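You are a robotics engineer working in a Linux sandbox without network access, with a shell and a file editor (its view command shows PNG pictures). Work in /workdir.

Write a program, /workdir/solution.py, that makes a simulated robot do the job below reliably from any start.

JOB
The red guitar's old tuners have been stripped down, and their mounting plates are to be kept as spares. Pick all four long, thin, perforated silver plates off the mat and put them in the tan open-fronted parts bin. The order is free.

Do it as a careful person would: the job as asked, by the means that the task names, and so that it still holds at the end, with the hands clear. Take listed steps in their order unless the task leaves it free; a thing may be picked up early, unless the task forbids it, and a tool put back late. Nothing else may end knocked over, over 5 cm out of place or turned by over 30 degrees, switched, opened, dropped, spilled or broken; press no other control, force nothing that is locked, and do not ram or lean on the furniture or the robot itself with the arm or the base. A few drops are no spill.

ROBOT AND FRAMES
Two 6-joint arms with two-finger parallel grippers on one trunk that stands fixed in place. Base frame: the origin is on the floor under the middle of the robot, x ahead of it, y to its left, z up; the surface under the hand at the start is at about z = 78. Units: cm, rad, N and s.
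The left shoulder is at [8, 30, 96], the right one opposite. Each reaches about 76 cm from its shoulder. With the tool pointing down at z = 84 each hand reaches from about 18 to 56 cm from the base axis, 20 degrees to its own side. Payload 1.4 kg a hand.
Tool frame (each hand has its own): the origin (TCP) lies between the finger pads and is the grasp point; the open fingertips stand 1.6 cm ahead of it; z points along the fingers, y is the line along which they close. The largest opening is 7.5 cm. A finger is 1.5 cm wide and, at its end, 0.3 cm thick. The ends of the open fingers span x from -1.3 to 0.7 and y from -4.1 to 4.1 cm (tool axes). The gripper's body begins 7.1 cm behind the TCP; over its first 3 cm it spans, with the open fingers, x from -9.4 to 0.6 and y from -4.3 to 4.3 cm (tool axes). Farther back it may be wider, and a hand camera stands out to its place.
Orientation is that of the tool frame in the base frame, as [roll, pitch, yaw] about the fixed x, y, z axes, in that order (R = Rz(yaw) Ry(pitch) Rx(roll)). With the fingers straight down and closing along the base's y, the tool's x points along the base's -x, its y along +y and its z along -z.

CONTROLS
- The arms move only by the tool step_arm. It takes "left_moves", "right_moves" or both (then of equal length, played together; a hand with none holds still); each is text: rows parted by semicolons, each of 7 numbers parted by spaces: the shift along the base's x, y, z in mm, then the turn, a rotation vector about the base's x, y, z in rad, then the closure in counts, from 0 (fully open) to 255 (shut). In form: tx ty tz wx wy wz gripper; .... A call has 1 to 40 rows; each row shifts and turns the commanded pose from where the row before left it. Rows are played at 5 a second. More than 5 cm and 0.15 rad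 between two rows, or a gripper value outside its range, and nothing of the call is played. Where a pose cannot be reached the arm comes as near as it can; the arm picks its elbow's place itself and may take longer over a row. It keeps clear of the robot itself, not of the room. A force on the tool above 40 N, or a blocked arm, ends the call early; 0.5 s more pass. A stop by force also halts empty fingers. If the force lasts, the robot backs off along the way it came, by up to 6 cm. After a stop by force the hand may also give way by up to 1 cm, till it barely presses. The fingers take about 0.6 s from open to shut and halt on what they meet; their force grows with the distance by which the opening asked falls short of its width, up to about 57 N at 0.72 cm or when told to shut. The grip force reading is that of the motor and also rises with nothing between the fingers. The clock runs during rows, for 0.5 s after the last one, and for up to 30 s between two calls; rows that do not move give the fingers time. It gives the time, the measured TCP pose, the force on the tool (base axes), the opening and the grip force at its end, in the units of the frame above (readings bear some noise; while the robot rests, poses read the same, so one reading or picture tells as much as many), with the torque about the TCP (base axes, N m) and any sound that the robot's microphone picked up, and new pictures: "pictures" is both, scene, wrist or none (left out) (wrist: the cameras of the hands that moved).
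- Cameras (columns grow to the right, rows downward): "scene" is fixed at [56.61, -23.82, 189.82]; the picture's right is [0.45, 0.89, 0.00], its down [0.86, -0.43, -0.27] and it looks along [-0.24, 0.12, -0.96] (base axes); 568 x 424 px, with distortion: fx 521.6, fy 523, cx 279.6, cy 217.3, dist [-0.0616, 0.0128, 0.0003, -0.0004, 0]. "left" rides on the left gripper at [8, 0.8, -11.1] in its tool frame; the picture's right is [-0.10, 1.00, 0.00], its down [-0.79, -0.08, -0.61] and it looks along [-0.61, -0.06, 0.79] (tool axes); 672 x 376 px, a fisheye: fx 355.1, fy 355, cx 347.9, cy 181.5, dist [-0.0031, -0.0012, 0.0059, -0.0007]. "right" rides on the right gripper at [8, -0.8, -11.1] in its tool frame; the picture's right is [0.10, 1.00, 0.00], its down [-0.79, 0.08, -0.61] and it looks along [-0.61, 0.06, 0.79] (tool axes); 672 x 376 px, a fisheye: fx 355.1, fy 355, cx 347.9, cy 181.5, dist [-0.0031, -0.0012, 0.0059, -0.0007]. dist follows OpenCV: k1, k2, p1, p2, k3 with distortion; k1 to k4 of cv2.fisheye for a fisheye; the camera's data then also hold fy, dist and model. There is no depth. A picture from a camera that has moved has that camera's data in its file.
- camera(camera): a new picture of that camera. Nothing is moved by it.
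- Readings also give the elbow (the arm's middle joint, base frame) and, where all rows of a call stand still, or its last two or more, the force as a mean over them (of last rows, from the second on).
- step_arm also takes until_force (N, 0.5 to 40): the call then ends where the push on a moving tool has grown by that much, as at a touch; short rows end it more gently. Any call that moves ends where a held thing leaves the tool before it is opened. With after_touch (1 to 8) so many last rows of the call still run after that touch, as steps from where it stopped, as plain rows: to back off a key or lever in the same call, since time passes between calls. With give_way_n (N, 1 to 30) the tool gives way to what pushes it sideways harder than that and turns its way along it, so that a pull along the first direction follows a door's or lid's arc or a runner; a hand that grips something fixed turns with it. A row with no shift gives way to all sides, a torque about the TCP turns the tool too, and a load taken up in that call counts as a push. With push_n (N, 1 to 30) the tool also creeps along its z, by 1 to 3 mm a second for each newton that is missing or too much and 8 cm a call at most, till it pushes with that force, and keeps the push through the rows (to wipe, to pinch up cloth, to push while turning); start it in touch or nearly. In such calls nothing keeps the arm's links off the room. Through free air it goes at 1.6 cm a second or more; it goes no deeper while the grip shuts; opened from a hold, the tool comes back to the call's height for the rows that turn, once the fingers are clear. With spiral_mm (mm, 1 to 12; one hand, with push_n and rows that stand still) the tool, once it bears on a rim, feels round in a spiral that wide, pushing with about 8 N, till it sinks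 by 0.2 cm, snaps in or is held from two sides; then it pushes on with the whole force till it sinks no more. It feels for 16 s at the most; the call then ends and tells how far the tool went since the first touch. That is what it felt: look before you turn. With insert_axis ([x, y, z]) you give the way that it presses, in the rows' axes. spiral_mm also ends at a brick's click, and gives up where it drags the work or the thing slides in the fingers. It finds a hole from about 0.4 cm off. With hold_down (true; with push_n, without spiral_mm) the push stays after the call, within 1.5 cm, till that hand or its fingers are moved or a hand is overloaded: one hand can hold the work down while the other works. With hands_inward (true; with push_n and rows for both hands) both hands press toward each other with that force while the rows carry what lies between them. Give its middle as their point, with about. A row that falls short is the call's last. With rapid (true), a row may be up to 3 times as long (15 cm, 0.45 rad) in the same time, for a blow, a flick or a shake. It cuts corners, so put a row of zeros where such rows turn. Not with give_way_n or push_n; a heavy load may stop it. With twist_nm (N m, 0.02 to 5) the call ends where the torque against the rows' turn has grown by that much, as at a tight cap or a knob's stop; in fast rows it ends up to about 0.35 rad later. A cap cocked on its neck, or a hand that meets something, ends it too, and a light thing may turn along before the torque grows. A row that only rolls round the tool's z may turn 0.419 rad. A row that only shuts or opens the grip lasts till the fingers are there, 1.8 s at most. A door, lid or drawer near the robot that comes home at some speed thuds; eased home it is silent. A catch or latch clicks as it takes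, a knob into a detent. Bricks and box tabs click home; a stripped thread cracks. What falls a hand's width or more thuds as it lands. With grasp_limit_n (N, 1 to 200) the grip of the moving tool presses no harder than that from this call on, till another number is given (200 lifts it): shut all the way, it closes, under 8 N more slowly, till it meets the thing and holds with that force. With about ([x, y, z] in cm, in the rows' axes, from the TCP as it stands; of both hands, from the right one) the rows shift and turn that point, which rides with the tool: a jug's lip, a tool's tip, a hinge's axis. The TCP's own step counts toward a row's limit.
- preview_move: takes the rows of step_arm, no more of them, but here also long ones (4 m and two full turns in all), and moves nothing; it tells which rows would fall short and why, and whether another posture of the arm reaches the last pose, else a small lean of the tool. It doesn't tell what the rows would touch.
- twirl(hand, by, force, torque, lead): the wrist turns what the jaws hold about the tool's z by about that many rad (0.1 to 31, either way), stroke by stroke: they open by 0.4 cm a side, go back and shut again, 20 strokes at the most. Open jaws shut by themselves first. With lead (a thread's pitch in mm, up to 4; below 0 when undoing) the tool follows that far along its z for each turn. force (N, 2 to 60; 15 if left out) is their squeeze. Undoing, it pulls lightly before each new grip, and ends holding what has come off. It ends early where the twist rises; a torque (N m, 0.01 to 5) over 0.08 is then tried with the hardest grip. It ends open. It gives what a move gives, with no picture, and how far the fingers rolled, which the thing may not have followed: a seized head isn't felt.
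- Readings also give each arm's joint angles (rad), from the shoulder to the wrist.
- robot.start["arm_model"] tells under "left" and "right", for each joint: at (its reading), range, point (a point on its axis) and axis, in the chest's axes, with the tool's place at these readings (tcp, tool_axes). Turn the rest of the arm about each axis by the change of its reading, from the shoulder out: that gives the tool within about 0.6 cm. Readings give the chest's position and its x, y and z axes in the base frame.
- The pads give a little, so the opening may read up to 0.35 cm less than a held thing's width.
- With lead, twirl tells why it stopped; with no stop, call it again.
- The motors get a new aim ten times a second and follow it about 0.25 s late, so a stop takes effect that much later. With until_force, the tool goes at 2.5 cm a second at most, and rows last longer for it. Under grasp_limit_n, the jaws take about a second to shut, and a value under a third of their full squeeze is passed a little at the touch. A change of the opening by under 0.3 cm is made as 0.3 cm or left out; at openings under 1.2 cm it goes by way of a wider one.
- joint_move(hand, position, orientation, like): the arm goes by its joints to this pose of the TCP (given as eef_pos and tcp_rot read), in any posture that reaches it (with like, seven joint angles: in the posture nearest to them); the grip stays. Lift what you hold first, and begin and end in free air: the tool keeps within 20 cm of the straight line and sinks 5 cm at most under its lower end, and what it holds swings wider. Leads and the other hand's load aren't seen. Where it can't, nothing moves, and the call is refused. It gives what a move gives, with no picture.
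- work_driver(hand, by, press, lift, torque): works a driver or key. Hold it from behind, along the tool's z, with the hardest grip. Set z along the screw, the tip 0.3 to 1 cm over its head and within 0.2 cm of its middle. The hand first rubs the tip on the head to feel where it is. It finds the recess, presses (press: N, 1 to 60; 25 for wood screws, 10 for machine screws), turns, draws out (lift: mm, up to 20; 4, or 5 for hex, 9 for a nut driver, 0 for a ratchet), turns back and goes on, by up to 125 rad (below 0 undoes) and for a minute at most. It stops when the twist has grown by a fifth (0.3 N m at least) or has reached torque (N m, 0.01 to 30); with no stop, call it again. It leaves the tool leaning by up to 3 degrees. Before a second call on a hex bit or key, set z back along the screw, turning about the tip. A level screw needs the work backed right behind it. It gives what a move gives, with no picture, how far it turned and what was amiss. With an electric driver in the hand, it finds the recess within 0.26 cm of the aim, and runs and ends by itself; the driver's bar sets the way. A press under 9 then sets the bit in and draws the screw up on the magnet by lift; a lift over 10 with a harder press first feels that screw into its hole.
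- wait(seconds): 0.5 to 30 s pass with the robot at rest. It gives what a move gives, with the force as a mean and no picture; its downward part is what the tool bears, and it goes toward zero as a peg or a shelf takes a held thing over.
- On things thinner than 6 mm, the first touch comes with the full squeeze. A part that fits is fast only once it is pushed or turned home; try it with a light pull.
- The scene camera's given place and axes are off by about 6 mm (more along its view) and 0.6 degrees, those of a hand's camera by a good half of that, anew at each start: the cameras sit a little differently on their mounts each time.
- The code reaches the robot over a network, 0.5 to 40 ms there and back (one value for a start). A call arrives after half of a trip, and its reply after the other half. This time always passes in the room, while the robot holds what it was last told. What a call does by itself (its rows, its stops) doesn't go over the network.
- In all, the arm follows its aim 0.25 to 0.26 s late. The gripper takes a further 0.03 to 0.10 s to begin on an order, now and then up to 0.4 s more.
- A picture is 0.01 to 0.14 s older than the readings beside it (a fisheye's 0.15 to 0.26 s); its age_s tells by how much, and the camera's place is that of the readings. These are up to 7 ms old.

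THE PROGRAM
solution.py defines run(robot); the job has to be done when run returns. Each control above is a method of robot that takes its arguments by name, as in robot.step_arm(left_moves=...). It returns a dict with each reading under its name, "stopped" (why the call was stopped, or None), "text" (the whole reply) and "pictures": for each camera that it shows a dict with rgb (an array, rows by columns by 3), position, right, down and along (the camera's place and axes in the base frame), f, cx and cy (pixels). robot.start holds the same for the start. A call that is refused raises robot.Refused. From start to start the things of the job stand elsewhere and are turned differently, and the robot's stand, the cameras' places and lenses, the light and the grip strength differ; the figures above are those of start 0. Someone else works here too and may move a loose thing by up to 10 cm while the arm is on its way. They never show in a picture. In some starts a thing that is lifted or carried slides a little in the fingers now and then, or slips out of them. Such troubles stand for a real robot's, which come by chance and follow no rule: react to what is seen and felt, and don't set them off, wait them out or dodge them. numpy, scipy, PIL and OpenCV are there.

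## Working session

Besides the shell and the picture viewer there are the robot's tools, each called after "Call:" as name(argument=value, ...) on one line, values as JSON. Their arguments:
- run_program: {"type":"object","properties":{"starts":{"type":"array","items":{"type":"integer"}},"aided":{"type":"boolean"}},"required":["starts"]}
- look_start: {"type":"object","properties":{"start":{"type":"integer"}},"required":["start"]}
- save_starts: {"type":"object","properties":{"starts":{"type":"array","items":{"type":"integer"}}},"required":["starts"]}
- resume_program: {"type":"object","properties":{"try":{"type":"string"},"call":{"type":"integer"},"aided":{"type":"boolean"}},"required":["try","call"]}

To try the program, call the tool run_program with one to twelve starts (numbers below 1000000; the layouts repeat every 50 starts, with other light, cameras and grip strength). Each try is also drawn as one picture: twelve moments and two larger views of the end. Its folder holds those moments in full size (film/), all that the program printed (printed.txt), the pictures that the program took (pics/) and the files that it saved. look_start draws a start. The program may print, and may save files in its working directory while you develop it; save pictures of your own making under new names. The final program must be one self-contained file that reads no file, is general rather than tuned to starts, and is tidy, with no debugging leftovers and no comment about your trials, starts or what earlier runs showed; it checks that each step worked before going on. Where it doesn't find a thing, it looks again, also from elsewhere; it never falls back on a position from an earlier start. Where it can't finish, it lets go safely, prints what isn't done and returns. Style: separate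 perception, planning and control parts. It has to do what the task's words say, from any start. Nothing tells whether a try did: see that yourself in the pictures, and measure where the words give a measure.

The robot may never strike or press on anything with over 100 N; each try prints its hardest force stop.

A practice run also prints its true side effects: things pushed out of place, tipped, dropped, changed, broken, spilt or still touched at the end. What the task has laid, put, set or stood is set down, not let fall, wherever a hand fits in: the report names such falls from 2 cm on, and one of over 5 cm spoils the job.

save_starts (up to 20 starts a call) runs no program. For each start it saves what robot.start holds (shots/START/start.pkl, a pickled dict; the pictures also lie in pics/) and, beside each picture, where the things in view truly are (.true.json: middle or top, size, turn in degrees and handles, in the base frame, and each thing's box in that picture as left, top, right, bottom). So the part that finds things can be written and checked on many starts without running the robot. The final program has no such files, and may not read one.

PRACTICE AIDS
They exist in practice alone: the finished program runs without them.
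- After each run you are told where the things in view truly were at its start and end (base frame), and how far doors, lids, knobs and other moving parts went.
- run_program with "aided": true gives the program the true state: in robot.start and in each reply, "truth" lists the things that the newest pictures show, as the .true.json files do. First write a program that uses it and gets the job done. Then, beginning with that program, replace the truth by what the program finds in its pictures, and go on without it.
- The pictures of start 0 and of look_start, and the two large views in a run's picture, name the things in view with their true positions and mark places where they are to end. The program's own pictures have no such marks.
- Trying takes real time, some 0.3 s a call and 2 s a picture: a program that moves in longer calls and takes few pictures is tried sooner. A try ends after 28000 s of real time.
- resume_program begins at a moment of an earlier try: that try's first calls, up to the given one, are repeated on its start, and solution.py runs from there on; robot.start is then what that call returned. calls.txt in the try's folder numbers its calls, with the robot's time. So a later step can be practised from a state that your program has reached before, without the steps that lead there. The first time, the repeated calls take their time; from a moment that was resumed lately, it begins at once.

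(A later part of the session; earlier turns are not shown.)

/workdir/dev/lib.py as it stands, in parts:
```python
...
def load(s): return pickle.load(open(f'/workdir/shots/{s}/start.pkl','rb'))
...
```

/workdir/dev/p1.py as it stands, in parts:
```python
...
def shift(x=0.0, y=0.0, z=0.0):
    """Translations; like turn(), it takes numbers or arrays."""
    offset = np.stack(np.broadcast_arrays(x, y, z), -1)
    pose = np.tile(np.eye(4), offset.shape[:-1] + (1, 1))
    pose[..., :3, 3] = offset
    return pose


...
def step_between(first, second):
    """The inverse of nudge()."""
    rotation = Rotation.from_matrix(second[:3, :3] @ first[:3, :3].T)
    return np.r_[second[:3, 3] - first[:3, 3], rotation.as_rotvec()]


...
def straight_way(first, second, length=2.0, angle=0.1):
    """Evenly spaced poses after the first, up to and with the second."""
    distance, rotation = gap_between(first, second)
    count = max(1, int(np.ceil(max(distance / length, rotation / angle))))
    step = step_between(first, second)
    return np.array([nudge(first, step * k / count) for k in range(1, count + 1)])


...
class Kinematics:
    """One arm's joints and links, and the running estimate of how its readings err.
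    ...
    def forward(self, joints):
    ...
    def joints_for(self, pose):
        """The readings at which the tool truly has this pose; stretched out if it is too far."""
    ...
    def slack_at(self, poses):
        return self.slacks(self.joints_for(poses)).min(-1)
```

```bash
cd /workdir; cat dev/p3.py; cat dev/lib.py
```

```text
# =============================================================================
# Planning
# =============================================================================

PINCH_OPENING = 3.6
RELEASE_OPENING = 2.8
RAKE_OPENING = 4.5
LEAST_ROOM = 0.55               # between the hand and the bin, in any planned pose
LEAST_SLACK = 0.05              # between a joint and its end
TRAVEL_Z = MAT_Z + BIN_TOP[2] + 2.0
LAYING_X = 4.25                 # where a plate's middle goes, in the bin's frame

# For bending paths, the bin's walls are thickened on the side away from the hand.
BIN_FROM_OUTSIDE = np.array([[(-11.75, -7.5, -20), (11.75, 7.5, 12.5)]])
BIN_FROM_INSIDE = BIN_SOLIDS + np.array([
    [(-6, 0, -9), (0, 6, 0)], [(-6, -6, -9), (0, 0, 0)], [(-6, 0, -9), (0, 0, 0)],
    [(-6, 0, 0), (0, 0, 0)], [(0, 0, -9), (1, 0, 0)], [(0, 0, -9), (0, 0, 0)]])


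@dataclass
class Touch:
    """How a hand goes down at a lying plate. Tool poses are in the plate's frame."""
    side: str
    opening: float
    down: np.ndarray
    hover: np.ndarray           # where the hand looks at the plate first
    cost: float
    stroke: np.ndarray = None   # for raking: where the fingertips then slide to


def fingertips_at(pitch, roll):
    """Tool poses with the fingertips on the origin, the fingers leaning by pitch and roll."""
    return turn("x", roll) @ turn("y", -pitch) @ TOOL_DOWN @ shift(*-FINGERTIP)


def heading_of(pose):
    """A turn about the vertical whose x points the way that the hand's camera faces."""
    return turn("z", np.arctan2(-pose[..., 0, 1], pose[..., 1, 1]))


def shortfall(value, wanted):
    """A cost that rises from 0 where the value is as wanted to 1 where it is zero."""
    return np.clip(1 - value / wanted, 0, None) ** 2


def box_distances(points, boxes):
    """Each point's distance from the nearest box; negative inside it."""
    coordinates = [np.ascontiguousarray(points[..., k], np.float32) for k in range(3)]
    nearest = np.inf
    for low, high in boxes.astype(np.float32):
        x, y, z = (np.maximum(a - v, v - b) for a, b, v in zip(low, high, coordinates))
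        outside = np.sqrt(np.maximum(x, 0) ** 2 + np.maximum(y, 0) ** 2 + np.maximum(z, 0) ** 2)
        nearest = np.minimum(nearest, outside + np.minimum(np.maximum(np.maximum(x, y), z), 0))
    return nearest


def room_around(bench, poses, points):
    """For each tool pose, the room between the points and the bin or the robot's trunk."""
    to_bin = box_distances(apply(np.linalg.inv(bench.bin) @ poses, points), BIN_SOLIDS)
    to_trunk = box_distances(apply(poses, points[::4]), TRUNK_SOLID)
    return np.minimum(to_bin.min(-1), to_trunk.min(-1) - 1.5)


def lowest_z(poses, points):
    return (poses[..., 2, :3] @ points.T).min(-1) + poses[..., 2, 3]


def densify(path, parts=3):
    """A joint path with more waypoints."""
    steps = np.linspace(0, len(path) - 1, parts * (len(path) - 1) + 1)
    return np.stack([np.interp(steps, np.arange(len(path)), q) for q in path.T], 1)


def cheapest(prices, extra_cost, patience):
    """The index and total of the best option; extra_cost(index) is only worked out as needed."""
    best, best_total = None, np.inf
    for index in np.argsort(prices)[:patience]:
        if prices[index] >= best_total:
            break
        total = prices[index] + extra_cost(index)
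        if total < best_total:
            best, best_total = index, total
    return best, best_total


# ---- Ways between a low pose and the free air above the bin -----------------

def bend_climb(arm, bench, start, points, wanted, solids, start_misses):
    """A smooth joint path from near `start` to travel height that keeps the wanted room.

    start_misses(poses) gives the residuals that the path's first pose is held by.
    """
    count = 10
    rise = np.linspace(0, max(TRAVEL_Z - lowest_z(start, points), 0.5), count)
    path = np.clip(arm.joints_for(shift(z=rise) @ start), arm.low + 0.15, arm.high - 0.15)
    markers = np.array([FINGERTIP, CAMERA_IN_TOOL, (-9.4, 4.3, -7.1), (-9.4, -4.3, -7.1)])
    stiffness = np.vstack([0.08 * np.diff(np.eye(count), 1, 0), 0.3 * np.diff(np.eye(count), 2, 0)])
    to_bin = np.linalg.inv(bench.bin)

    def terms(paths):
        poses = arm.true_pose(paths)
        lack = np.clip(wanted - box_distances(apply(to_bin @ poses, points), solids), 0, None)
        trunk = np.clip(3.0 - box_distances(apply(poses, markers), TRUNK_SOLID), 0, None)
        tight = np.clip(0.2 - arm.slacks(paths), 0, None)
        first = start_misses(poses[:, 0])
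        ends = np.zeros(paths.shape[:2] + first.shape[-1:])
        ends[:, 0] = first
        ends[:, -1, 0] = 3 * np.clip(TRAVEL_Z - lowest_z(poses[:, -1], points), 0, None)
        local = np.concatenate([0.1 * lack + 0.12 * lack ** 2, trunk, 40 * tight ** 2, ends], -1)
        return local, apply(poses, markers).reshape(*paths.shape[:2], -1)

    def cost_of(candidate):
        local, marks = terms(candidate[None])
        return (local ** 2).sum() + ((stiffness @ marks[0]) ** 2).sum()

    cost, damping, probe = cost_of(path), 20.0, 1e-3
    coupling = stiffness.T @ stiffness
    for _ in range(40):
        local, marks = terms(path + probe * np.vstack([np.zeros(6), np.eye(6)])[:, None])
        d_local, d_marks = (((v[1:] - v[0]) / probe).transpose(1, 0, 2) for v in (local, marks))
        hessian = np.einsum("kl,kim,ljm->kilj", coupling, d_marks, d_marks, optimize=True)
        hessian[range(count), :, range(count)] += d_local @ d_local.transpose(0, 2, 1)
        hessian = hessian.reshape(6 * count, -1)
        slope = (d_local @ local[0][..., None] + d_marks @ (coupling @ marks[0])[..., None]).ravel()
        for _ in range(6):
            step = np.linalg.solve(hessian + damping * np.eye(len(slope)), -slope).reshape(-1, 6)
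            gain = cost - cost_of(path + step)
            damping *= 0.4 if gain > 0 else 5.0
            if gain > 0:
                path, cost = path + step, cost - gain
                break
        if gain < 0.002 * cost:
            break
    return path, cost


def plan_climb(arm, bench, start, points, inside=False):
    """A joint path from this very pose up to travel height, or None."""
    if lowest_z(start, points) >= TRAVEL_Z - 0.5:
        return arm.joints_for(start[None])
    markers = np.array([FINGERTIP, CAMERA_IN_TOOL, (-9.4, 4.3, -7.1)])
    path, _ = bend_climb(
        arm, bench, start, points, 2.5, BIN_FROM_INSIDE if inside else BIN_FROM_OUTSIDE,
        lambda poses: 10 * (apply(poses, markers) - apply(start, markers)).reshape(len(poses), -1))
    room = room_around(bench, arm.true_pose(densify(path)), points)
    clear = room.min() >= min(LEAST_ROOM, room[0]) - 0.2 and arm.slacks(path[1:]).min() > 0.02
    return path if clear else None


def plan_crossing(arm, first, last, points):
    """A joint path between two postures at travel height that doesn't sag on the way."""
    share = np.linspace(0, 1, 17)[:, None]
    floor = min(TRAVEL_Z, lowest_z(arm.true_pose(np.array([first, last])), points).min()) - 0.3
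    for arch in np.arange(0, 0.7, 0.03):
        path = first + share * (last - first) - arch * np.sin(np.pi * share) * np.eye(6)[1]
        if lowest_z(arm.true_pose(path), points).min() >= floor:
            break
    return path


# ---- Laying a plate in the bin ----------------------------------------------

@dataclass
class Laying:
    """Tool poses in the bin's frame, from resting the plate on the floor up to travel height."""
    way: np.ndarray
    cost: float


def plan_laying(arm, bench, load, lane=0.0):
    """How to lay the plate held at `load` (tool frame) in the free front of the bin, or None."""
    hand, plate = hand_points(RELEASE_OPENING), apply(load, PLATE_POINTS)
    points = np.vstack([hand, plate])
    wanted = np.full((10, len(points)), 2.2)
    wanted[:, len(hand):] = np.minimum(np.linspace(0.7, 4.0, 10), 1.6)[:, None]
    to_bin = np.linalg.inv(bench.bin)

    def misses(poses):
        lying = to_bin @ poses @ load
        return np.stack([
            4 * (lowest_z(lying, PLATE_POINTS) - BIN_FLOOR), 1.6 * (lying[:, 0, 3] - LAYING_X),
            0.3 * (lying[:, 1, 3] - lane), 9 * lying[:, 2, 0], 2 * lying[:, 2, 1],
            1.5 * lying[:, 1, 0]], -1)

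    best = None
    for end in (0, np.pi):
        rest = bench.bin @ flat_pose(LAYING_X, lane, BIN_FLOOR + PLATE_HALF[2], end) \
            @ np.linalg.inv(load)
        if arm.slacks(arm.joints_for(rest))[5] < -0.3:
            continue
        path, cost = bend_climb(arm, bench, rest, points, wanted, BIN_FROM_INSIDE, misses)
        poses = arm.true_pose(densify(path))
        lying = to_bin @ poses[0] @ load
        possible = (arm.slacks(path).min() >= LEAST_SLACK / 2
                    and room_around(bench, poses, hand).min() >= LEAST_ROOM
                    and room_around(bench, poses, plate).min() >= 0.2
                    and lying[2, 3] - BIN_FLOOR < 1.6 and lying[0, 3] > 2.5
                    and lowest_z(poses[-1], points) > TRAVEL_Z - 0.7)
        if possible and (best is None or cost < best.cost):
            best = Laying(to_bin @ arm.true_pose(path), cost)
    return best

import numpy as np, cv2, pickle, json
from scipy.spatial.transform import Rotation as Rot
DOWN=np.diag([-1.,1,-1])
def Rz(a): return Rot.from_euler('z',a).as_matrix()
def Ry(a): return Rot.from_euler('y',a).as_matrix()
def Rx(a): return Rot.from_euler('x',a).as_matrix()
def pose(r,h): return np.array(r[h+'_eef_pos'],float), Rot.from_euler('xyz',r[h+'_tcp_rot']).as_matrix()
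class Arm:
    def __init__(s,robot,h):
        s.robot=robot; s.h=h; s.p,s.R=pose(robot.start,h); s.g=0; s.last=robot.start
    def rows(s,p,R,g=None,step=4.0,astep=0.13,n=None):
        g=s.g if g is None else g
        d=np.array(p,float)-s.p; w=Rot.from_matrix(R@s.R.T).as_rotvec()
        n=n or max(1,int(np.ceil(max(np.linalg.norm(d)/step,np.linalg.norm(w)/astep))))
        s.p=np.array(p,float); s.R=R; s.g=g
        return [' '.join('%.4f'%v for v in [*(d*10/n),*(w/n)])+' %d'%g]*n
    def go(s,p=None,R=None,g=None,step=4.0,hold=0,n=None,**kw):
        p=s.p if p is None else p; R=s.R if R is None else R
        rows=s.rows(p,R,g,step,n=n)
        rows+=['0 0 0 0 0 0 %d'%s.g]*hold
        r=s.robot.step_arm(**{s.h+'_moves':';'.join(rows)},**kw)
        s.last=r; s.show(r); return r
    def show(s,r):
        p,R=pose(r,s.h)
        print(s.h,'t',r['t'],'cmd',np.round(s.p,2),'err',np.round(p-s.p,2),'rot',np.round(np.degrees(Rot.from_matrix(R@s.R.T).as_rotvec()),1),'F',r[s.h+'_ft_force'],'w',r[s.h+'_gripper_width'],r[s.h+'_finger_force'],r['stopped'])

class Kin:
    """closed-form kinematics"""
    def __init__(s,start,h):
        m=start['arm_model'][h]; o=np.array(start['chest position'],float)
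        s.at=np.array(m['at']); s.rng=np.array(m['range']); s.P=np.array(m['point'])+o; s.A=np.array(m['axis'],float)
        s.tcp=np.array(m['tcp'])+o; s.R0=np.array(m['tool_axes']).T
        u,_,v=np.linalg.svd(s.R0); s.R0=u@v
    def fk(s,q):
        R=np.eye(3); t=np.zeros(3)
        for i in (0,1,3,4,5,6):
            a=s.A[i]/np.linalg.norm(s.A[i]); Ri=Rot.from_rotvec(a*(q[i]-s.at[i])).as_matrix()
            t=R@(s.P[i]-Ri@s.P[i])+t; R=R@Ri
        return R@s.tcp+t, R@s.R0

def ik(h,p,R):
    sg=1 if h=='right' else -1
    W=p-R@np.array([4.4,0,16.63])-np.array([6,-30*sg,96.])
    az=np.arctan2(W[1],W[0]); Q=Rz(-az)@R
    b=-np.arcsin(Q[1,2]); ph=np.arctan2(Q[0,2],Q[2,2])%(2*np.pi); c=np.arctan2(Q[1,0],Q[1,1])
    r=np.hypot(W[0],W[1])-2-7.4*np.sin(ph); z=W[2]-7.4*np.cos(ph)
    L1,L2,al=26.4,25.224,-0.2402
    ce=(r*r+z*z-L1*L1-L2*L2)/(2*L1*L2)
    if abs(ce)>1: return None
    e=np.arccos(ce); q2=np.arctan2(r,z)-np.arctan2(L2*np.sin(e),L1+L2*ce); q3=e-al
    q=np.array([az*sg,q2,0,q3,ph-q2-q3,np.pi/2+b*sg,c*sg])
    ok=q[4]<1.5 and q[3]>0.55 and abs(q[6])<2.0
    return q if ok else None
def camR(pic): 
    R=np.array([pic['right'],pic['down'],pic['along']]).T
    u,_,v=np.linalg.svd(R); return u@v
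def project(pic,P,R=None,c=None):
    R=camR(pic) if R is None else R; c=np.array(pic['position']) if c is None else c
    X=(np.asarray(P,float)-c)@R; k=pic['dist']
    if pic['model']=='fisheye':
        r=np.hypot(X[...,0],X[...,1])+1e-12; t=np.arctan2(r,X[...,2]); t2=t*t
        d=t*(1+t2*(k[0]+t2*(k[1]+t2*(k[2]+t2*k[3]))))/r; x=X[...,0]*d; y=X[...,1]*d
    else:
        a=X[...,0]/X[...,2]; b=X[...,1]/X[...,2]; r2=a*a+b*b; d=1+r2*(k[0]+r2*(k[1]+r2*k[4]))
        x=a*d+2*k[2]*a*b+k[3]*(r2+2*a*a); y=b*d+k[2]*(r2+2*b*b)+2*k[3]*a*b
    return np.stack([pic['f']*x+pic['cx'],pic['fy']*y+pic['cy']],-1)
def sample(im,uv): return cv2.remap(im,uv[...,0].astype(np.float32),uv[...,1].astype(np.float32),cv2.INTER_CUBIC)
def load(s): return pickle.load(open(f'/workdir/shots/{s}/start.pkl','rb'))
def truth(s,c='scene'): return json.load(open(f'/workdir/shots/{s}/pics/000_{c}.true.json'))['things']
```

```bash
cd /workdir; cat dev/fit.py; cat dev/t_lay.py; cat shots/0/pics/000_scene.true.json | head -c 3000
```

```text
import sys; sys.path.insert(0,'/workdir/dev')
from lib import *
from scipy.optimize import least_squares
half=np.array([(5.78,0),(5.9,.3),(5.8,.66),(5.5,.86),(4.95,.88),(4.82,.62),(4.38,.62),(4.24,.9),(1.36,.89),(1.22,.62),(.78,.62),(.64,.9),(-2.24,.89),(-2.38,.62),(-2.82,.62),(-2.96,.9),(-5,.88),(-5.5,.84),(-5.8,.66),(-5.9,.3)])
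OUT=np.vstack([half,-half])
def plate_edges():
    P=[];T=[]
    for a,b in zip(OUT,np.roll(OUT,-1,0)):
        l=np.linalg.norm(b-a); n=max(1,int(round(l/0.3)))
        for k in range(n): P.append(a+(b-a)*(k+.5)/n); T.append((b-a)/l)
    for x in (-3.6,0,3.6):
        for a in np.arange(8)*np.pi/4: P.append([x+.25*np.cos(a),.25*np.sin(a)]); T.append([np.sin(a),-np.cos(a)])
    z=np.zeros((len(P),1)); return np.hstack([P,z]),np.hstack([T,z])
PE,PT=plate_edges()
def bin_faces(d):
    # x: toward the open front
    xb,xf,w,H,hf,wb,xb0,xf0=d
    a=hf/H; wm=wb+(w-wb)*a; xm=xf0+(xf-xf0)*a
    f=[[(xb0,-wb,0),(xf0,-wb,0),(xf0,wb,0),(xb0,wb,0)],[(xb0,-wb,0),(xb0,wb,0),(xb,w,H),(xb,-w,H)],[(xf0,-wb,0),(xf0,wb,0),(xm,wm,hf),(xm,-wm,hf)]]
    for s in(1,-1): f.append([(xb0,s*wb,0),(xf0,s*wb,0),(xf,s*w,H),(xb,s*w,H)])
    return np.array(f,float)
D0=np.array([-11.55,11.62,7.4,12.5,6.4,6.85,-11.28,11.22])
def bin_edges(d,n=14):
    F=bin_faces(d); P=[];T=[]
    for f in F:
        for a,b in zip(f,np.roll(f,-1,0)):
            for k in range(n): P.append(a+(b-a)*(k+.5)/n); T.append((b-a)/np.linalg.norm(b-a))
    return np.array(P),np.array(T)
def place(P,pose,z): return P@Rz(pose[2]).T+[pose[0],pose[1],z]
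def tan(rgb):
    f=cv2.GaussianBlur(rgb.astype(np.float32),(0,0),0.8)
    return (f[...,0]-f[...,2])/(f[...,0]+f[...,2]+25)
def lin(im,uv): return cv2.remap(im,uv[...,0].astype(np.float32),uv[...,1].astype(np.float32),cv2.INTER_LINEAR,borderMode=cv2.BORDER_REPLICATE)
def search(im,uv,n,k,sig=None):
    s=np.arange(-k-1,k+1.01,.5); prof=lin(im,uv[:,None]+s[None,:,None]*n[:,None])
    g=prof[:,:-4]-prof[:,4:]; s=s[2:-2]
    i=np.argmax(g*np.exp(-.5*(s/(sig or k))**2),1); r=np.arange(len(g))
    for _ in range(3):
        i=np.clip(i,1,len(s)-2); i=i+np.argmax([g[r,i-1],g[r,i],g[r,i+1]],0)-1
    ok=(i>0)&(i<len(s)-1); i=np.clip(i,1,len(s)-2)
    a,b,c=g[r,i-1],g[r,i],g[r,i+1]
    return s[i]+.5*np.clip(.5*(a-c)/(a-2*b+c-1e-9),-1,1),b*ok
def normals(pic,P,T,R,c):
    uv=project(pic,P,R,c); t=project(pic,P+.01*T,R,c)-uv; t/=np.linalg.norm(t,axis=1)[:,None]+1e-12
    return uv,np.stack([-t[:,1],t[:,0]],1)
def inside(pic,uv,m=4):
    h,w=pic['rgb'].shape[:2]; return (uv[:,0]>m)&(uv[:,0]<w-m)&(uv[:,1]>m)&(uv[:,1]<h-m)
def polymask(pic,faces,R,c):
    m=np.zeros(pic['rgb'].shape[:2],np.uint8)
    for f in faces:
        pts=np.vstack([np.linspace(a,b,12,endpoint=False) for a,b in zip(f,np.roll(f,-1,0))])
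        cv2.fillPoly(m,[np.round(project(pic,pts,R,c)*8).astype(np.int32)],1,shift=3)
    return m.astype(np.float32)
def finger_mask(pic,r,h):
    p,R=pose(r,h); w=r[h+'_gripper_width']/2; m=np.zeros(pic['rgb'].shape[:2],np.uint8)
    for s in(1,-1):
        P=np.array([(.4,s*w,1.7),(.4,s*(w+.3),1.7),(.8,s*(w+2.9),-5.8),(.8,s*(w+2.9),-8),(-9,s*w,-8),(-9,s*w,-5.8),(-1,s*w,1.7)])
        cv2.fillConvexPoly(m,cv2.convexHull(project(pic,P@R.T+p).astype(np.int32)),1)
    m[300:,120:600]=1
    return cv2.dilate(m,np.ones((25,25),np.uint8)).astype(np.float32)
def bin_obs(pic,T,bp,d,R,c,k,occ):
    P,Tn=bin_edges(d); P=place(P,bp,78); Tn=Tn@Rz(bp[2]).T
    uv,n=normals(pic,P,Tn,R,c); M=polymask(pic,[place(f,bp,78) for f in bin_faces(d)],R,c)
    a=lin(M,(uv+2.5*n)[None])[0]; b=lin(M,(uv-2.5*n)[None])[0]; n=n*np.sign(b-a+1e-6)[:,None]
    ok=(np.abs(a-b)>.9)&inside(pic,uv); s,g=search(T,uv,n,k); q=uv+s[:,None]*n
    ok&=(g>.03)&(lin(occ,q[None])[0]<.1)&(lin(T,(q-3*n)[None])[0]>.2)&(lin(T,(q+4*n)[None])[0]<.2)
    return np.where(ok)[0],q[ok],n[ok]
def plate_obs(pic,G,pp,R,c,k,occ,z):
    P=place(PE,pp,z); uv,n=normals(pic,P,PT@Rz(pp[2]).T,R,c)
    s,g=search(G,uv,n,k); q=uv+s[:,None]*n
    ok=inside(pic,uv)&(g>6)&(lin(occ,q[None])[0]<.1)
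    return np.where(ok)[0],q[ok],n[ok]
def gray(rgb): return cv2.GaussianBlur(rgb.astype(np.float32).mean(-1),(0,0),.7)
def fit_view(r,h,d=D0,z=78.2,draw=False):
    pic=r['pictures'][h]; R0=camR(pic); c0=np.array(pic['position']); T=tan(pic['rgb']); G=gray(pic['rgb']); occ=finger_mask(pic,r,h)
    b=[t for t in r['truth'] if t['name']=='parts bin'][0]; bp=(*b['centre'][:2],np.radians(b['yaw']-90))
    pls=[(*t['centre'][:2],np.radians(t['yaw'])) for t in r['truth'] if t['name']=='tuner plate']
    cam=lambda x:(Rot.from_rotvec(x[:3]).as_matrix()@R0,c0+x[3:6])
    # coarse: rotation search
    from scipy.optimize import minimize
    Gs=cv2.GaussianBlur(G,(0,0),2); best=None
    u=np.linspace(-5.3,5.3,9); I=np.stack([u,0*u,0*u],1); 
    def score(x):
        R,c=cam(x); s=0
        for pp in pls:
            a=project(pic,place(I,pp,z),R,c); w=inside(pic,a)*(lin(occ,a[None])[0]<.1)
            o=np.maximum(*[lin(Gs,project(pic,place(I+[0,v,0],pp,z),R,c)[None])[0] for v in(1.5,-1.5)])
            s+=(w*np.clip(np.log((lin(Gs,a[None])[0]+5)/(o+5)),-.2,.4)).sum()
        P,Tn=bin_edges(d,4); 
        a=project(pic,place(SIL,bp,78),R,c); w=inside(pic,a)*(lin(occ,a[None])[0]<.1)
        s+=(w*(np.clip(lin(T,(a-5*SN)[None])[0],0,.3)-np.clip(lin(T,(a+5*SN)[None])[0],0,.3))).sum()*.5
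        return s
    P,Tn=bin_edges(d); uv,n=normals(pic,place(P,bp,78),Tn@Rz(bp[2]).T,R0,c0); M=polymask(pic,[place(f,bp,78) for f in bin_faces(d)],R0,c0)
    a=lin(M,(uv+2.5*n)[None])[0]; b=lin(M,(uv-2.5*n)[None])[0]; n=n*np.sign(b-a+1e-6)[:,None]; ok=np.abs(a-b)>.9; SIL=P[ok]; SN=n[ok]
    g=np.radians(np.arange(-7.5,7.6,1.5))
    x=max([np.r_[R0@[a,b,c],0,0,0] for a in g for b in g for c in (-.05,0,.05)],key=score)
    x=np.r_[x,0,np.zeros(3*len(pls))]
    for k in (10,8,6,4,3,2,2):
        R,c=cam(x); ob=bin_obs(pic,T,bp,d,R,c,k,occ); occ2=np.maximum(occ,cv2.dilate(polymask(pic,[place(f,bp,78) for f in bin_faces(d)],R,c),np.ones((7,7))));op=[plate_obs(pic,G,pp+x[7+3*i:10+3*i],R,c,min(k,6),occ2,z) for i,pp in enumerate(pls)]
        PB=place(bin_edges(d)[0][ob[0]],bp,78)
        def res(x):
            R,c=cam(x); o=[((project(pic,PB,R,c)-ob[1])*ob[2]).sum(1)*.5]
            for i,(pp,q) in enumerate(zip(pls,op)): o.append(((project(pic,place(PE[q[0]],pp+x[7+3*i:10+3*i],z),R,c)-q[1])*q[2]).sum(1)+x[6])
            return np.concatenate(o)
        def full(x):
            e=res(x); sc=k/5; return np.r_[np.sign(e)*np.sqrt(np.log1p((e/sc)**2)),x[:3]/.07,x[3:6]/1.,x[6]/.3,(x[7:].reshape(-1,3)/[.015,.015,.003]).ravel()]
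        so=least_squares(full,x,x_scale='jac',max_nfev=15); x=so.x
    cov=np.linalg.inv(so.jac.T@so.jac); R,c=cam(x); e=res(x)
    im=None
    if draw:
        im=cv2.resize(pic['rgb'][:,:,::-1],None,fx=1,fy=1).copy()
        for p in np.vstack([project(pic,PB,R,c)]+[project(pic,place(PE[q[0]],pp,z),R,c) for pp,q in zip(pls,op)]): cv2.circle(im,tuple(int(round(v)) for v in p),1,(0,0,255),-1)
    return dict(R=R,c=c,R0=R0,c0=c0,x=x,cov=cov,e=e,im=im,ob=ob,op=op,bp=bp,pls=pls,pic=pic)
if __name__=='__main__':
    np.set_printoptions(precision=2,suppress=True,linewidth=200)
    log=pickle.load(open(sys.argv[1],'rb')); ims=[]; out=[]
    for i,(h,r,cmd) in enumerate(log):
        if h=='scene': continue
        f=fit_view(r,h,draw=True); p,Rt=pose(r,h); dR=f['R']@f['R0'].T; pt=dR@(p-f['c0'])+f['c']
        print(i,h[0],'rot',np.degrees(f['x'][:3]),'tcp',pt-p,'sd',np.degrees(np.sqrt(np.diag(f['cov'])[:3]).max()).round(2),len(f['ob'][0]),[len(q[0]) for q in f['op']],np.median(np.abs(f['e'])).round(2),f['x'][6].round(2))
        ims.append(f['im']); f.update(h=h,r=r); out.append(f)
    pickle.dump(out,open(sys.argv[1]+'.fit','wb'))
    cv2.imwrite('dev/a.png',np.vstack([np.hstack([ims[j] for j in js]) for js in ((0,3),(6,8),(14,20))]))
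import sys,time; sys.path.insert(0,'/workdir/dev')
import lib
exec(open('/workdir/dev/p1.py').read()+open('/workdir/dev/p3.py').read())
class B: pass
for s in map(int,sys.argv[1:]):
    st=lib.load(s); T=lib.truth(s); arms={h:Kinematics(st,h) for h in('left','right')}
    b=[t for t in T if t['name']=='parts bin'][0]; bench=B(); bench.bin=flat_pose(*b['centre'][:2],78,np.radians(b['yaw']-90)); t0=time.time()
    for al in (-3.6,0,2,3.6):
      o=[]
      for h,arm in arms.items():
        for p in (-8,5,15,25,33,40):
            load=np.linalg.inv(shift(al,0,-.2)@fingertips_at(np.radians(p),0)); L=plan_laying(arm,bench,load)
            o.append('    -   ' if L is None else '%4.1f/%3.1f'%(L.cost,room_around(bench,bench.bin@L.way,hand_points(2.8)).min()))
        o.append('|')
      print(s,'%4.1f'%al,' '.join(o),flush=True)
    print(round((time.time()-t0)/48,2),'s each')
{"time_s": 0.0, "things": [{"name": "tuner plate", "centre": [31.0, -45.5, 78.2], "size": [11.8, 1.8, 0.4], "yaw": -66.0, "tilt": 0, "foot_top_z": [78.0, 78.4], "box": [109, 271, 151, 317]}, {"name": "parts bin", "centre": [33.4, -23.7, 84.2], "size": [15.0, 23.5, 12.5], "yaw": -157.0, "tilt": 0, "foot_top_z": [78.0, 90.5], "handles": [[29.0, -13.1, 84.5]], "box": [155, 182, 289, 321]}, {"name": "tuner plate", "centre": [21.6, -36.8, 78.2], "size": [11.8, 1.8, 0.4], "yaw": -75.0, "tilt": 0, "foot_top_z": [78.0, 78.4], "box": [129, 218, 173, 257]}, {"name": "tuner plate", "centre": [54.7, -21.4, 78.2], "size": [11.8, 1.8, 0.4], "yaw": -55.0, "tilt": 0, "foot_top_z": [78.0, 78.4], "box": [264, 318, 297, 371]}, {"name": "tuner plate", "centre": [39.5, -1.6, 78.2], "size": [11.8, 1.8, 0.4], "yaw": -151.0, "tilt": 0, "foot_top_z": [78.0, 78.4], "box": [306, 222, 354, 257]}, {"name": "red guitar low E-string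 tuning key", "centre": [19.7, -71.2, 85.0], "handles": [[19.7, -70.9, 85.0]], "moves": "turns", "axis": [-0.13, 0.99, 0.0], "pivot": [19.9, -72.2, 85.0], "now": 0.0, "shut_open": [0.0, 360.0]}, {"name": "red guitar A-string tuning key", "centre": [23.5, -70.6, 84.5], "handles": [[23.4, -70.4, 84.5]], "moves": "turns", "axis": [-0.13, 0.99, 0.0], "pivot": [23.6, -71.7, 84.5], "now": 0.0, "shut_open": [0.0, 360.0]}, {"name": "red guitar D-string tuning key", "centre": [27.3, -69.9, 83.9], "handles": [[27.2, -69.7, 83.9]], "moves": "turns", "axis": [-0.13, 0.99, 0.0], "pivot": [27.4, -71.0, 83.9], "now": 0.0, "shut_open": [0.0, 360.0], "box": [1, 321, 11, 333]}, {"name": "low E string post", "centre": [21.1, -73.7, 86.7], "moves": "turns", "axis": [0.14, 0.02, 0.99], "pivot": [21.2, -73.7, 86.8], "now": -0.0, "shut_open": [0.0, 360.0]}, {"name": "low E tuner", "centre": [20.6, -73.7, 85.0], "moves": "turns", "axis": [0.14, 0.02, 0.99], "pivot": [21.2, -73.7, 86.8], "now": -0.0, "shut_open": [-1.0, 1.0]}, {"name": "A string post", "centre": [24.9, -73.2, 86.2], "moves": "turns", "axis": [0.14, 0.02, 0.99], "pivot": [24.9, -73.1, 86.3], "now": -0.0, "shut_open": [0.0, 360.0]}, {"name": "A tuner", "centre": [24.3, -73.1, 84.4], "moves": "turns", "axis": [0.14, 0.02, 0.99], "pivot": [24.9, -73.1, 86.3], "now": -0.0, "shut_open": [-1.0, 1.0]}, {"name": "tuner washer", "centre": [28.8, -69.3, 78.0], "size": [1.5, 1.5, 0.1], "yaw": 151.0, "tilt": 0, "foot_top_z": [78.0, 78.1], "box": [22, 330, 28, 337]}, {"name": "tuner washer", "centre": [27.6, -70.5, 78.0], "size": [1.5, 1.5, 0.1], "yaw": 94.0, "tilt": 0, "foot_top_z": [78.0, 78.1], "box": [15, 328, 21, 334]}, {"name": "tuner washer", "centre": [29.4, -71.5, 78.0], "size": [1.5, 1.5, 0.1], "yaw": -20.0, "tilt": 0, "foot_top_z":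 [78.0, 78.1], "box": [13, 337, 20, 344]}, {"name": "loose string post", "centre": [33.1, -65.7, 78.3], "size": [3.0, 0.6, 0.6], "yaw": 151.0, "tilt": 0, "foot_top_z": [78.0, 78.6], "box": [44, 337, 49, 352]}]}
```

View /workdir/dev/m0.png

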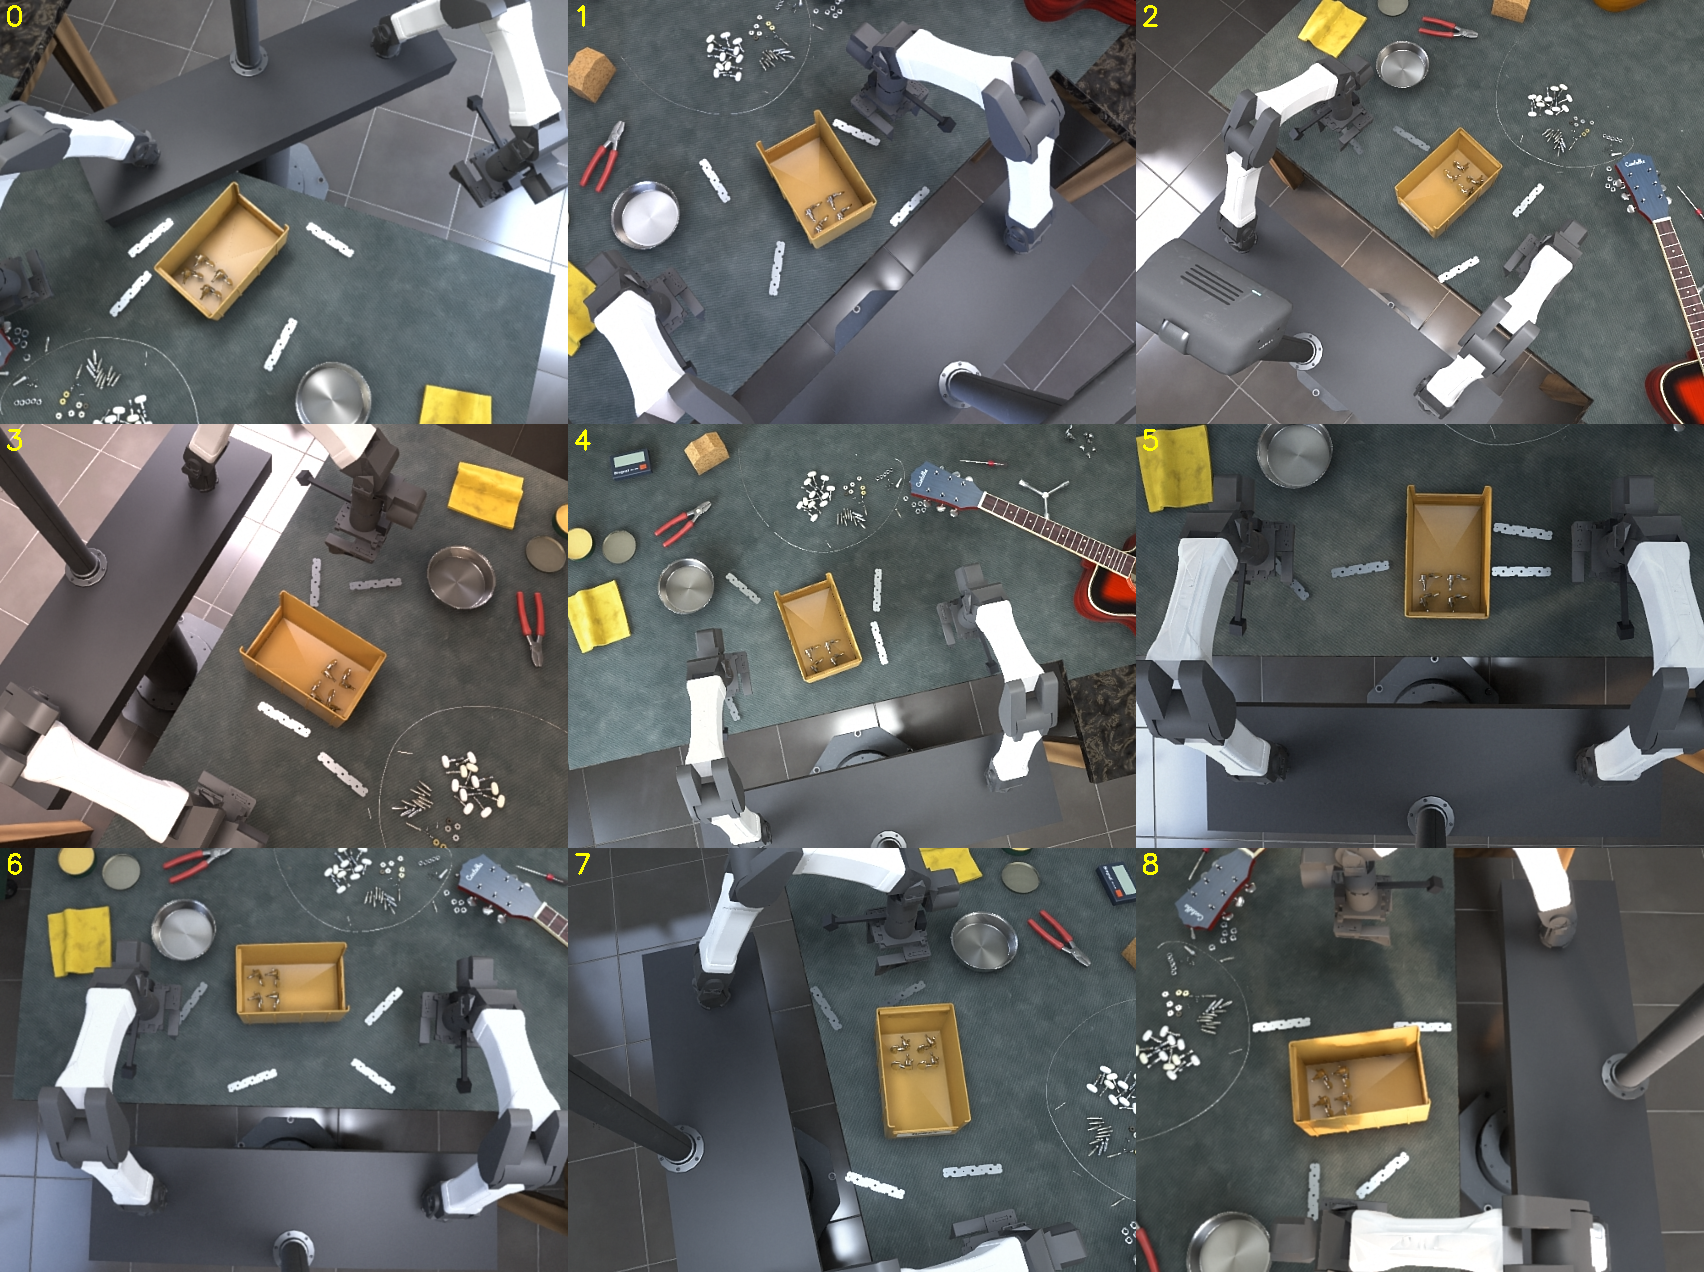

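```bash
cd /workdir; cat dev/mont.py; cat dev/t_hand.py | head -30; python3 -c "
import sys; sys.path.insert(0,'dev')
import lib
st=lib.load(0); print(st.keys()); print({k:v for k,v in st['pictures']['left'].items() if k!='rgb'}); print({k:v for k,v in st['pictures']['scene'].items() if k!='rgb'}); print(st['arm_model']['left'])
"; ls runs
```

```text
import pickle, numpy as np, cv2, json, sys
def load(s): return pickle.load(open(f'/workdir/shots/{s}/start.pkl','rb'))
if __name__=='__main__':
    cam=sys.argv[1]; out=sys.argv[2]; ss=[int(a) for a in sys.argv[3:]]
    ims=[]
    for s in ss:
        im=load(s)['pictures'][cam]['rgb'][:,:,::-1].copy()
        cv2.putText(im,str(s),(5,25),0,0.9,(0,255,255),2)
        ims.append(im)
    while len(ims)%3: ims.append(ims[0]*0)
    cv2.imwrite(out,np.vstack([np.hstack(ims[i:i+3]) for i in range(0,len(ims),3)]))
import sys; sys.path.insert(0,'/workdir/dev')
import lib, pickle
from p1 import *
log=pickle.load(open('/workdir/runs/002_start5/log.pkl','rb'))
st=lib.load(5)
for h in('left','right'):
    k=Kinematics(st,h); q=np.delete(st[h+'_joint angles'],2); p,R=lib.pose(st,h); print(gap_between(k.forward(q),make_pose(R,p)),k.joints_for(make_pose(R,p))-q)
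R=lib.Rz(-0.6)@lib.Ry(-np.pi/2)@lib.DOWN; ims=[]
for l,w,a,p in zip(log[1:],(7.5,3.5,1.8,1.8,7.5,1.8),(0,0,0,1,1,-1),[(48.69,1.45,123.05)]*3+[(48.87,1.3,122.6)]*2+[(48.65,1.1,122.64)]):
    pic=l['pictures']['scene']; T=make_pose(R@lib.Rz(a*np.pi/2),p)
    T=nudge(T,np.array(eval(sys.argv[1])))
    im=cv2.resize((255*(pic['rgb'][0:260,130:350,::-1]/255.)**0.6).astype(np.uint8),None,fx=2.5,fy=2.5,interpolation=cv2.INTER_CUBIC)
    for u in (lib.project(pic,apply(T,hand_points(w)))-[130,0]+.5)*2.5: cv2.circle(im,tuple(int(x) for x in u),1,(0,0,255),-1)
    ims.append(im)
cv2.imwrite('/workdir/dev/a.png',np.vstack([np.hstack(ims[:3]),np.hstack(ims[3:])])[:1150])
dict_keys(['stopped', 'text', 't', 'left_eef_pos', 'left_tcp_rot', 'left_ft_force', 'left_ft_torque', 'left_gripper_width', 'left_finger_force', 'left_joint angles', 'left_elbow', 'right_eef_pos', 'right_tcp_rot', 'right_ft_force', 'right_ft_torque', 'right_gripper_width', 'right_finger_force', 'right_joint angles', 'right_elbow', 'chest position', 'chest axes', 'pictures', 'arm_model'])
{'position': array([31.74, 30.85, 99.37]), 'right': array([ 0.0974,  0.9953, -0.0072]), 'down': array([ 0.7822, -0.072 ,  0.6189]), 'along': array([ 0.6155, -0.066 , -0.7854]), 'f': 355.1, 'cx': 347.9, 'cy': 181.5, 'fy': 355.0, 'dist': array([-0.0031, -0.0012,  0.0059, -0.0007]), 'model': 'fisheye', 'age_s': 0.22}
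{'position': array([ 56.61, -23.82, 189.82]), 'right': array([0.4513, 0.8923, 0.    ]), 'down': array([ 0.8591, -0.4345, -0.2704]), 'along': array([-0.2413,  0.122 , -0.9627]), 'f': 521.6, 'cx': 279.6, 'cy': 217.3, 'fy': 523.0, 'dist': array([-0.0616,  0.0128,  0.0003, -0.0004,  0.    ]), 'model': 'radial', 'age_s': 0.03}
{'at': [-0.00471, 0.46688, 0.0, 1.627, 1.04039, 1.56294, -0.00524], 'range': [[-2.58309, 3.01942], [-1.53589, 2.05949], [0.0, 0.0], [0.03491, 3.05433], [-1.53589, 1.53589], [0.03491, 3.10669], [-2.05949, 2.05949]], 'point': [[6.0, 30.0, -4.09], [8.0, 30.01, 0.0], [8.0, 30.01, 0.0], [19.88, 30.06, 23.57], [44.1, 30.18, 16.53], [48.11, 30.2, 9.16], [44.18, 30.15, 5.6]], 'axis': [[0.0, 0.0, -1.0], [-0.0047, 1.0, 0.0], [0.0, 0.0, 0.0], [-0.0047, 1.0, 0.0], [-0.0047, 1.0, 0.0], [1.0, 0.0047, 0.0071], [-0.0071, 0.0078, 0.9999]], 'slides': [False, False, False, False, False, False, False], 'tcp': [39.88, 30.05, -7.53], 'tool_axes': [[-1.0, 0.0006, -0.0071], [0.0006, 1.0, -0.0078], [0.0071, -0.0078, -0.9999]]}
002_start5
003_start14
004_start14
005_start14
```

```bash
cd /workdir; cat > dev/exp5.py <<'EOF'
import pickle
def rows_for(command, poses, g):
    rows=[]
    for p in poses:
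        for q in straight_way(command,p,4.0,0.12):
            s=step_between(command,q); command=q
            rows.append(' '.join('%.4f'%v for v in (*(10*s[:3]),*s[3:]))+' %d'%g)
    return rows,command
def run(robot):
    st=robot.start; R={}
    for side in('left','right'):
        arm=Kinematics(st,side); q=np.delete(st[side+'_joint angles'],2); c=arm.forward(q)
        up=arm.joints_for(shift(z=7)@c); park=np.array([-1.4,0.1,1.7,0.85,np.pi/2,0])
        R[side],_=rows_for(c,arm.forward(np.linspace(up,park,20)),130)
    n=max(map(len,R.values()))
    for s in R: R[s]+=['0 0 0 0 0 0 130']*(n-len(R[s]))
    r=robot.step_arm(left_moves=';'.join(R['left']),right_moves=';'.join(R['right']),pictures='scene')
    pickle.dump(r,open('park.pkl','wb')); print(r['stopped'],r['left_eef_pos'],r['right_eef_pos'])
EOF
cat dev/p1.py dev/exp5.py > solution.py; python3 - <<'EOF'
import sys; sys.path.insert(0,'/workdir/dev')
import lib
exec(open('/workdir/solution.py').read())
for s in range(20):
    st=lib.load(s); o=[]
    for side in('left','right'):
        arm=Kinematics(st,side); q=np.delete(st[side+'_joint angles'],2); c=arm.forward(q)
        o+= [c[:3,3].round(0), arm.slack_at(shift(z=7)@c).round(2), arm.forward(np.array([-1.4,0.1,1.7,0.85,np.pi/2,0]))[:3,3].round(0)]
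    if s<6: print(s,*o)
EOF
```

```text
0 [40. 30. 88.] 0.23 [12. 67. 99.] [ 19. -62.  88.] 0.25 [ 12. -67.  99.]
1 [40. 30. 89.] 0.23 [12. 67. 99.] [ 40. -30.  88.] 0.23 [ 12. -67.  99.]
2 [40. 30. 88.] 0.23 [12. 67. 99.] [ 40. -30.  89.] 0.23 [ 12. -67.  99.]
3 [39. 30. 89.] 0.18 [12. 67. 99.] [ 40. -30.  88.] 0.23 [ 12. -67.  99.]
4 [40. 30. 89.] 0.22 [12. 67. 99.] [ 40. -30.  89.] 0.24 [ 12. -67.  99.]
5 [40. 30. 89.] 0.23 [12. 67. 99.] [ 40. -30.  88.] 0.23 [ 12. -67.  99.]
```

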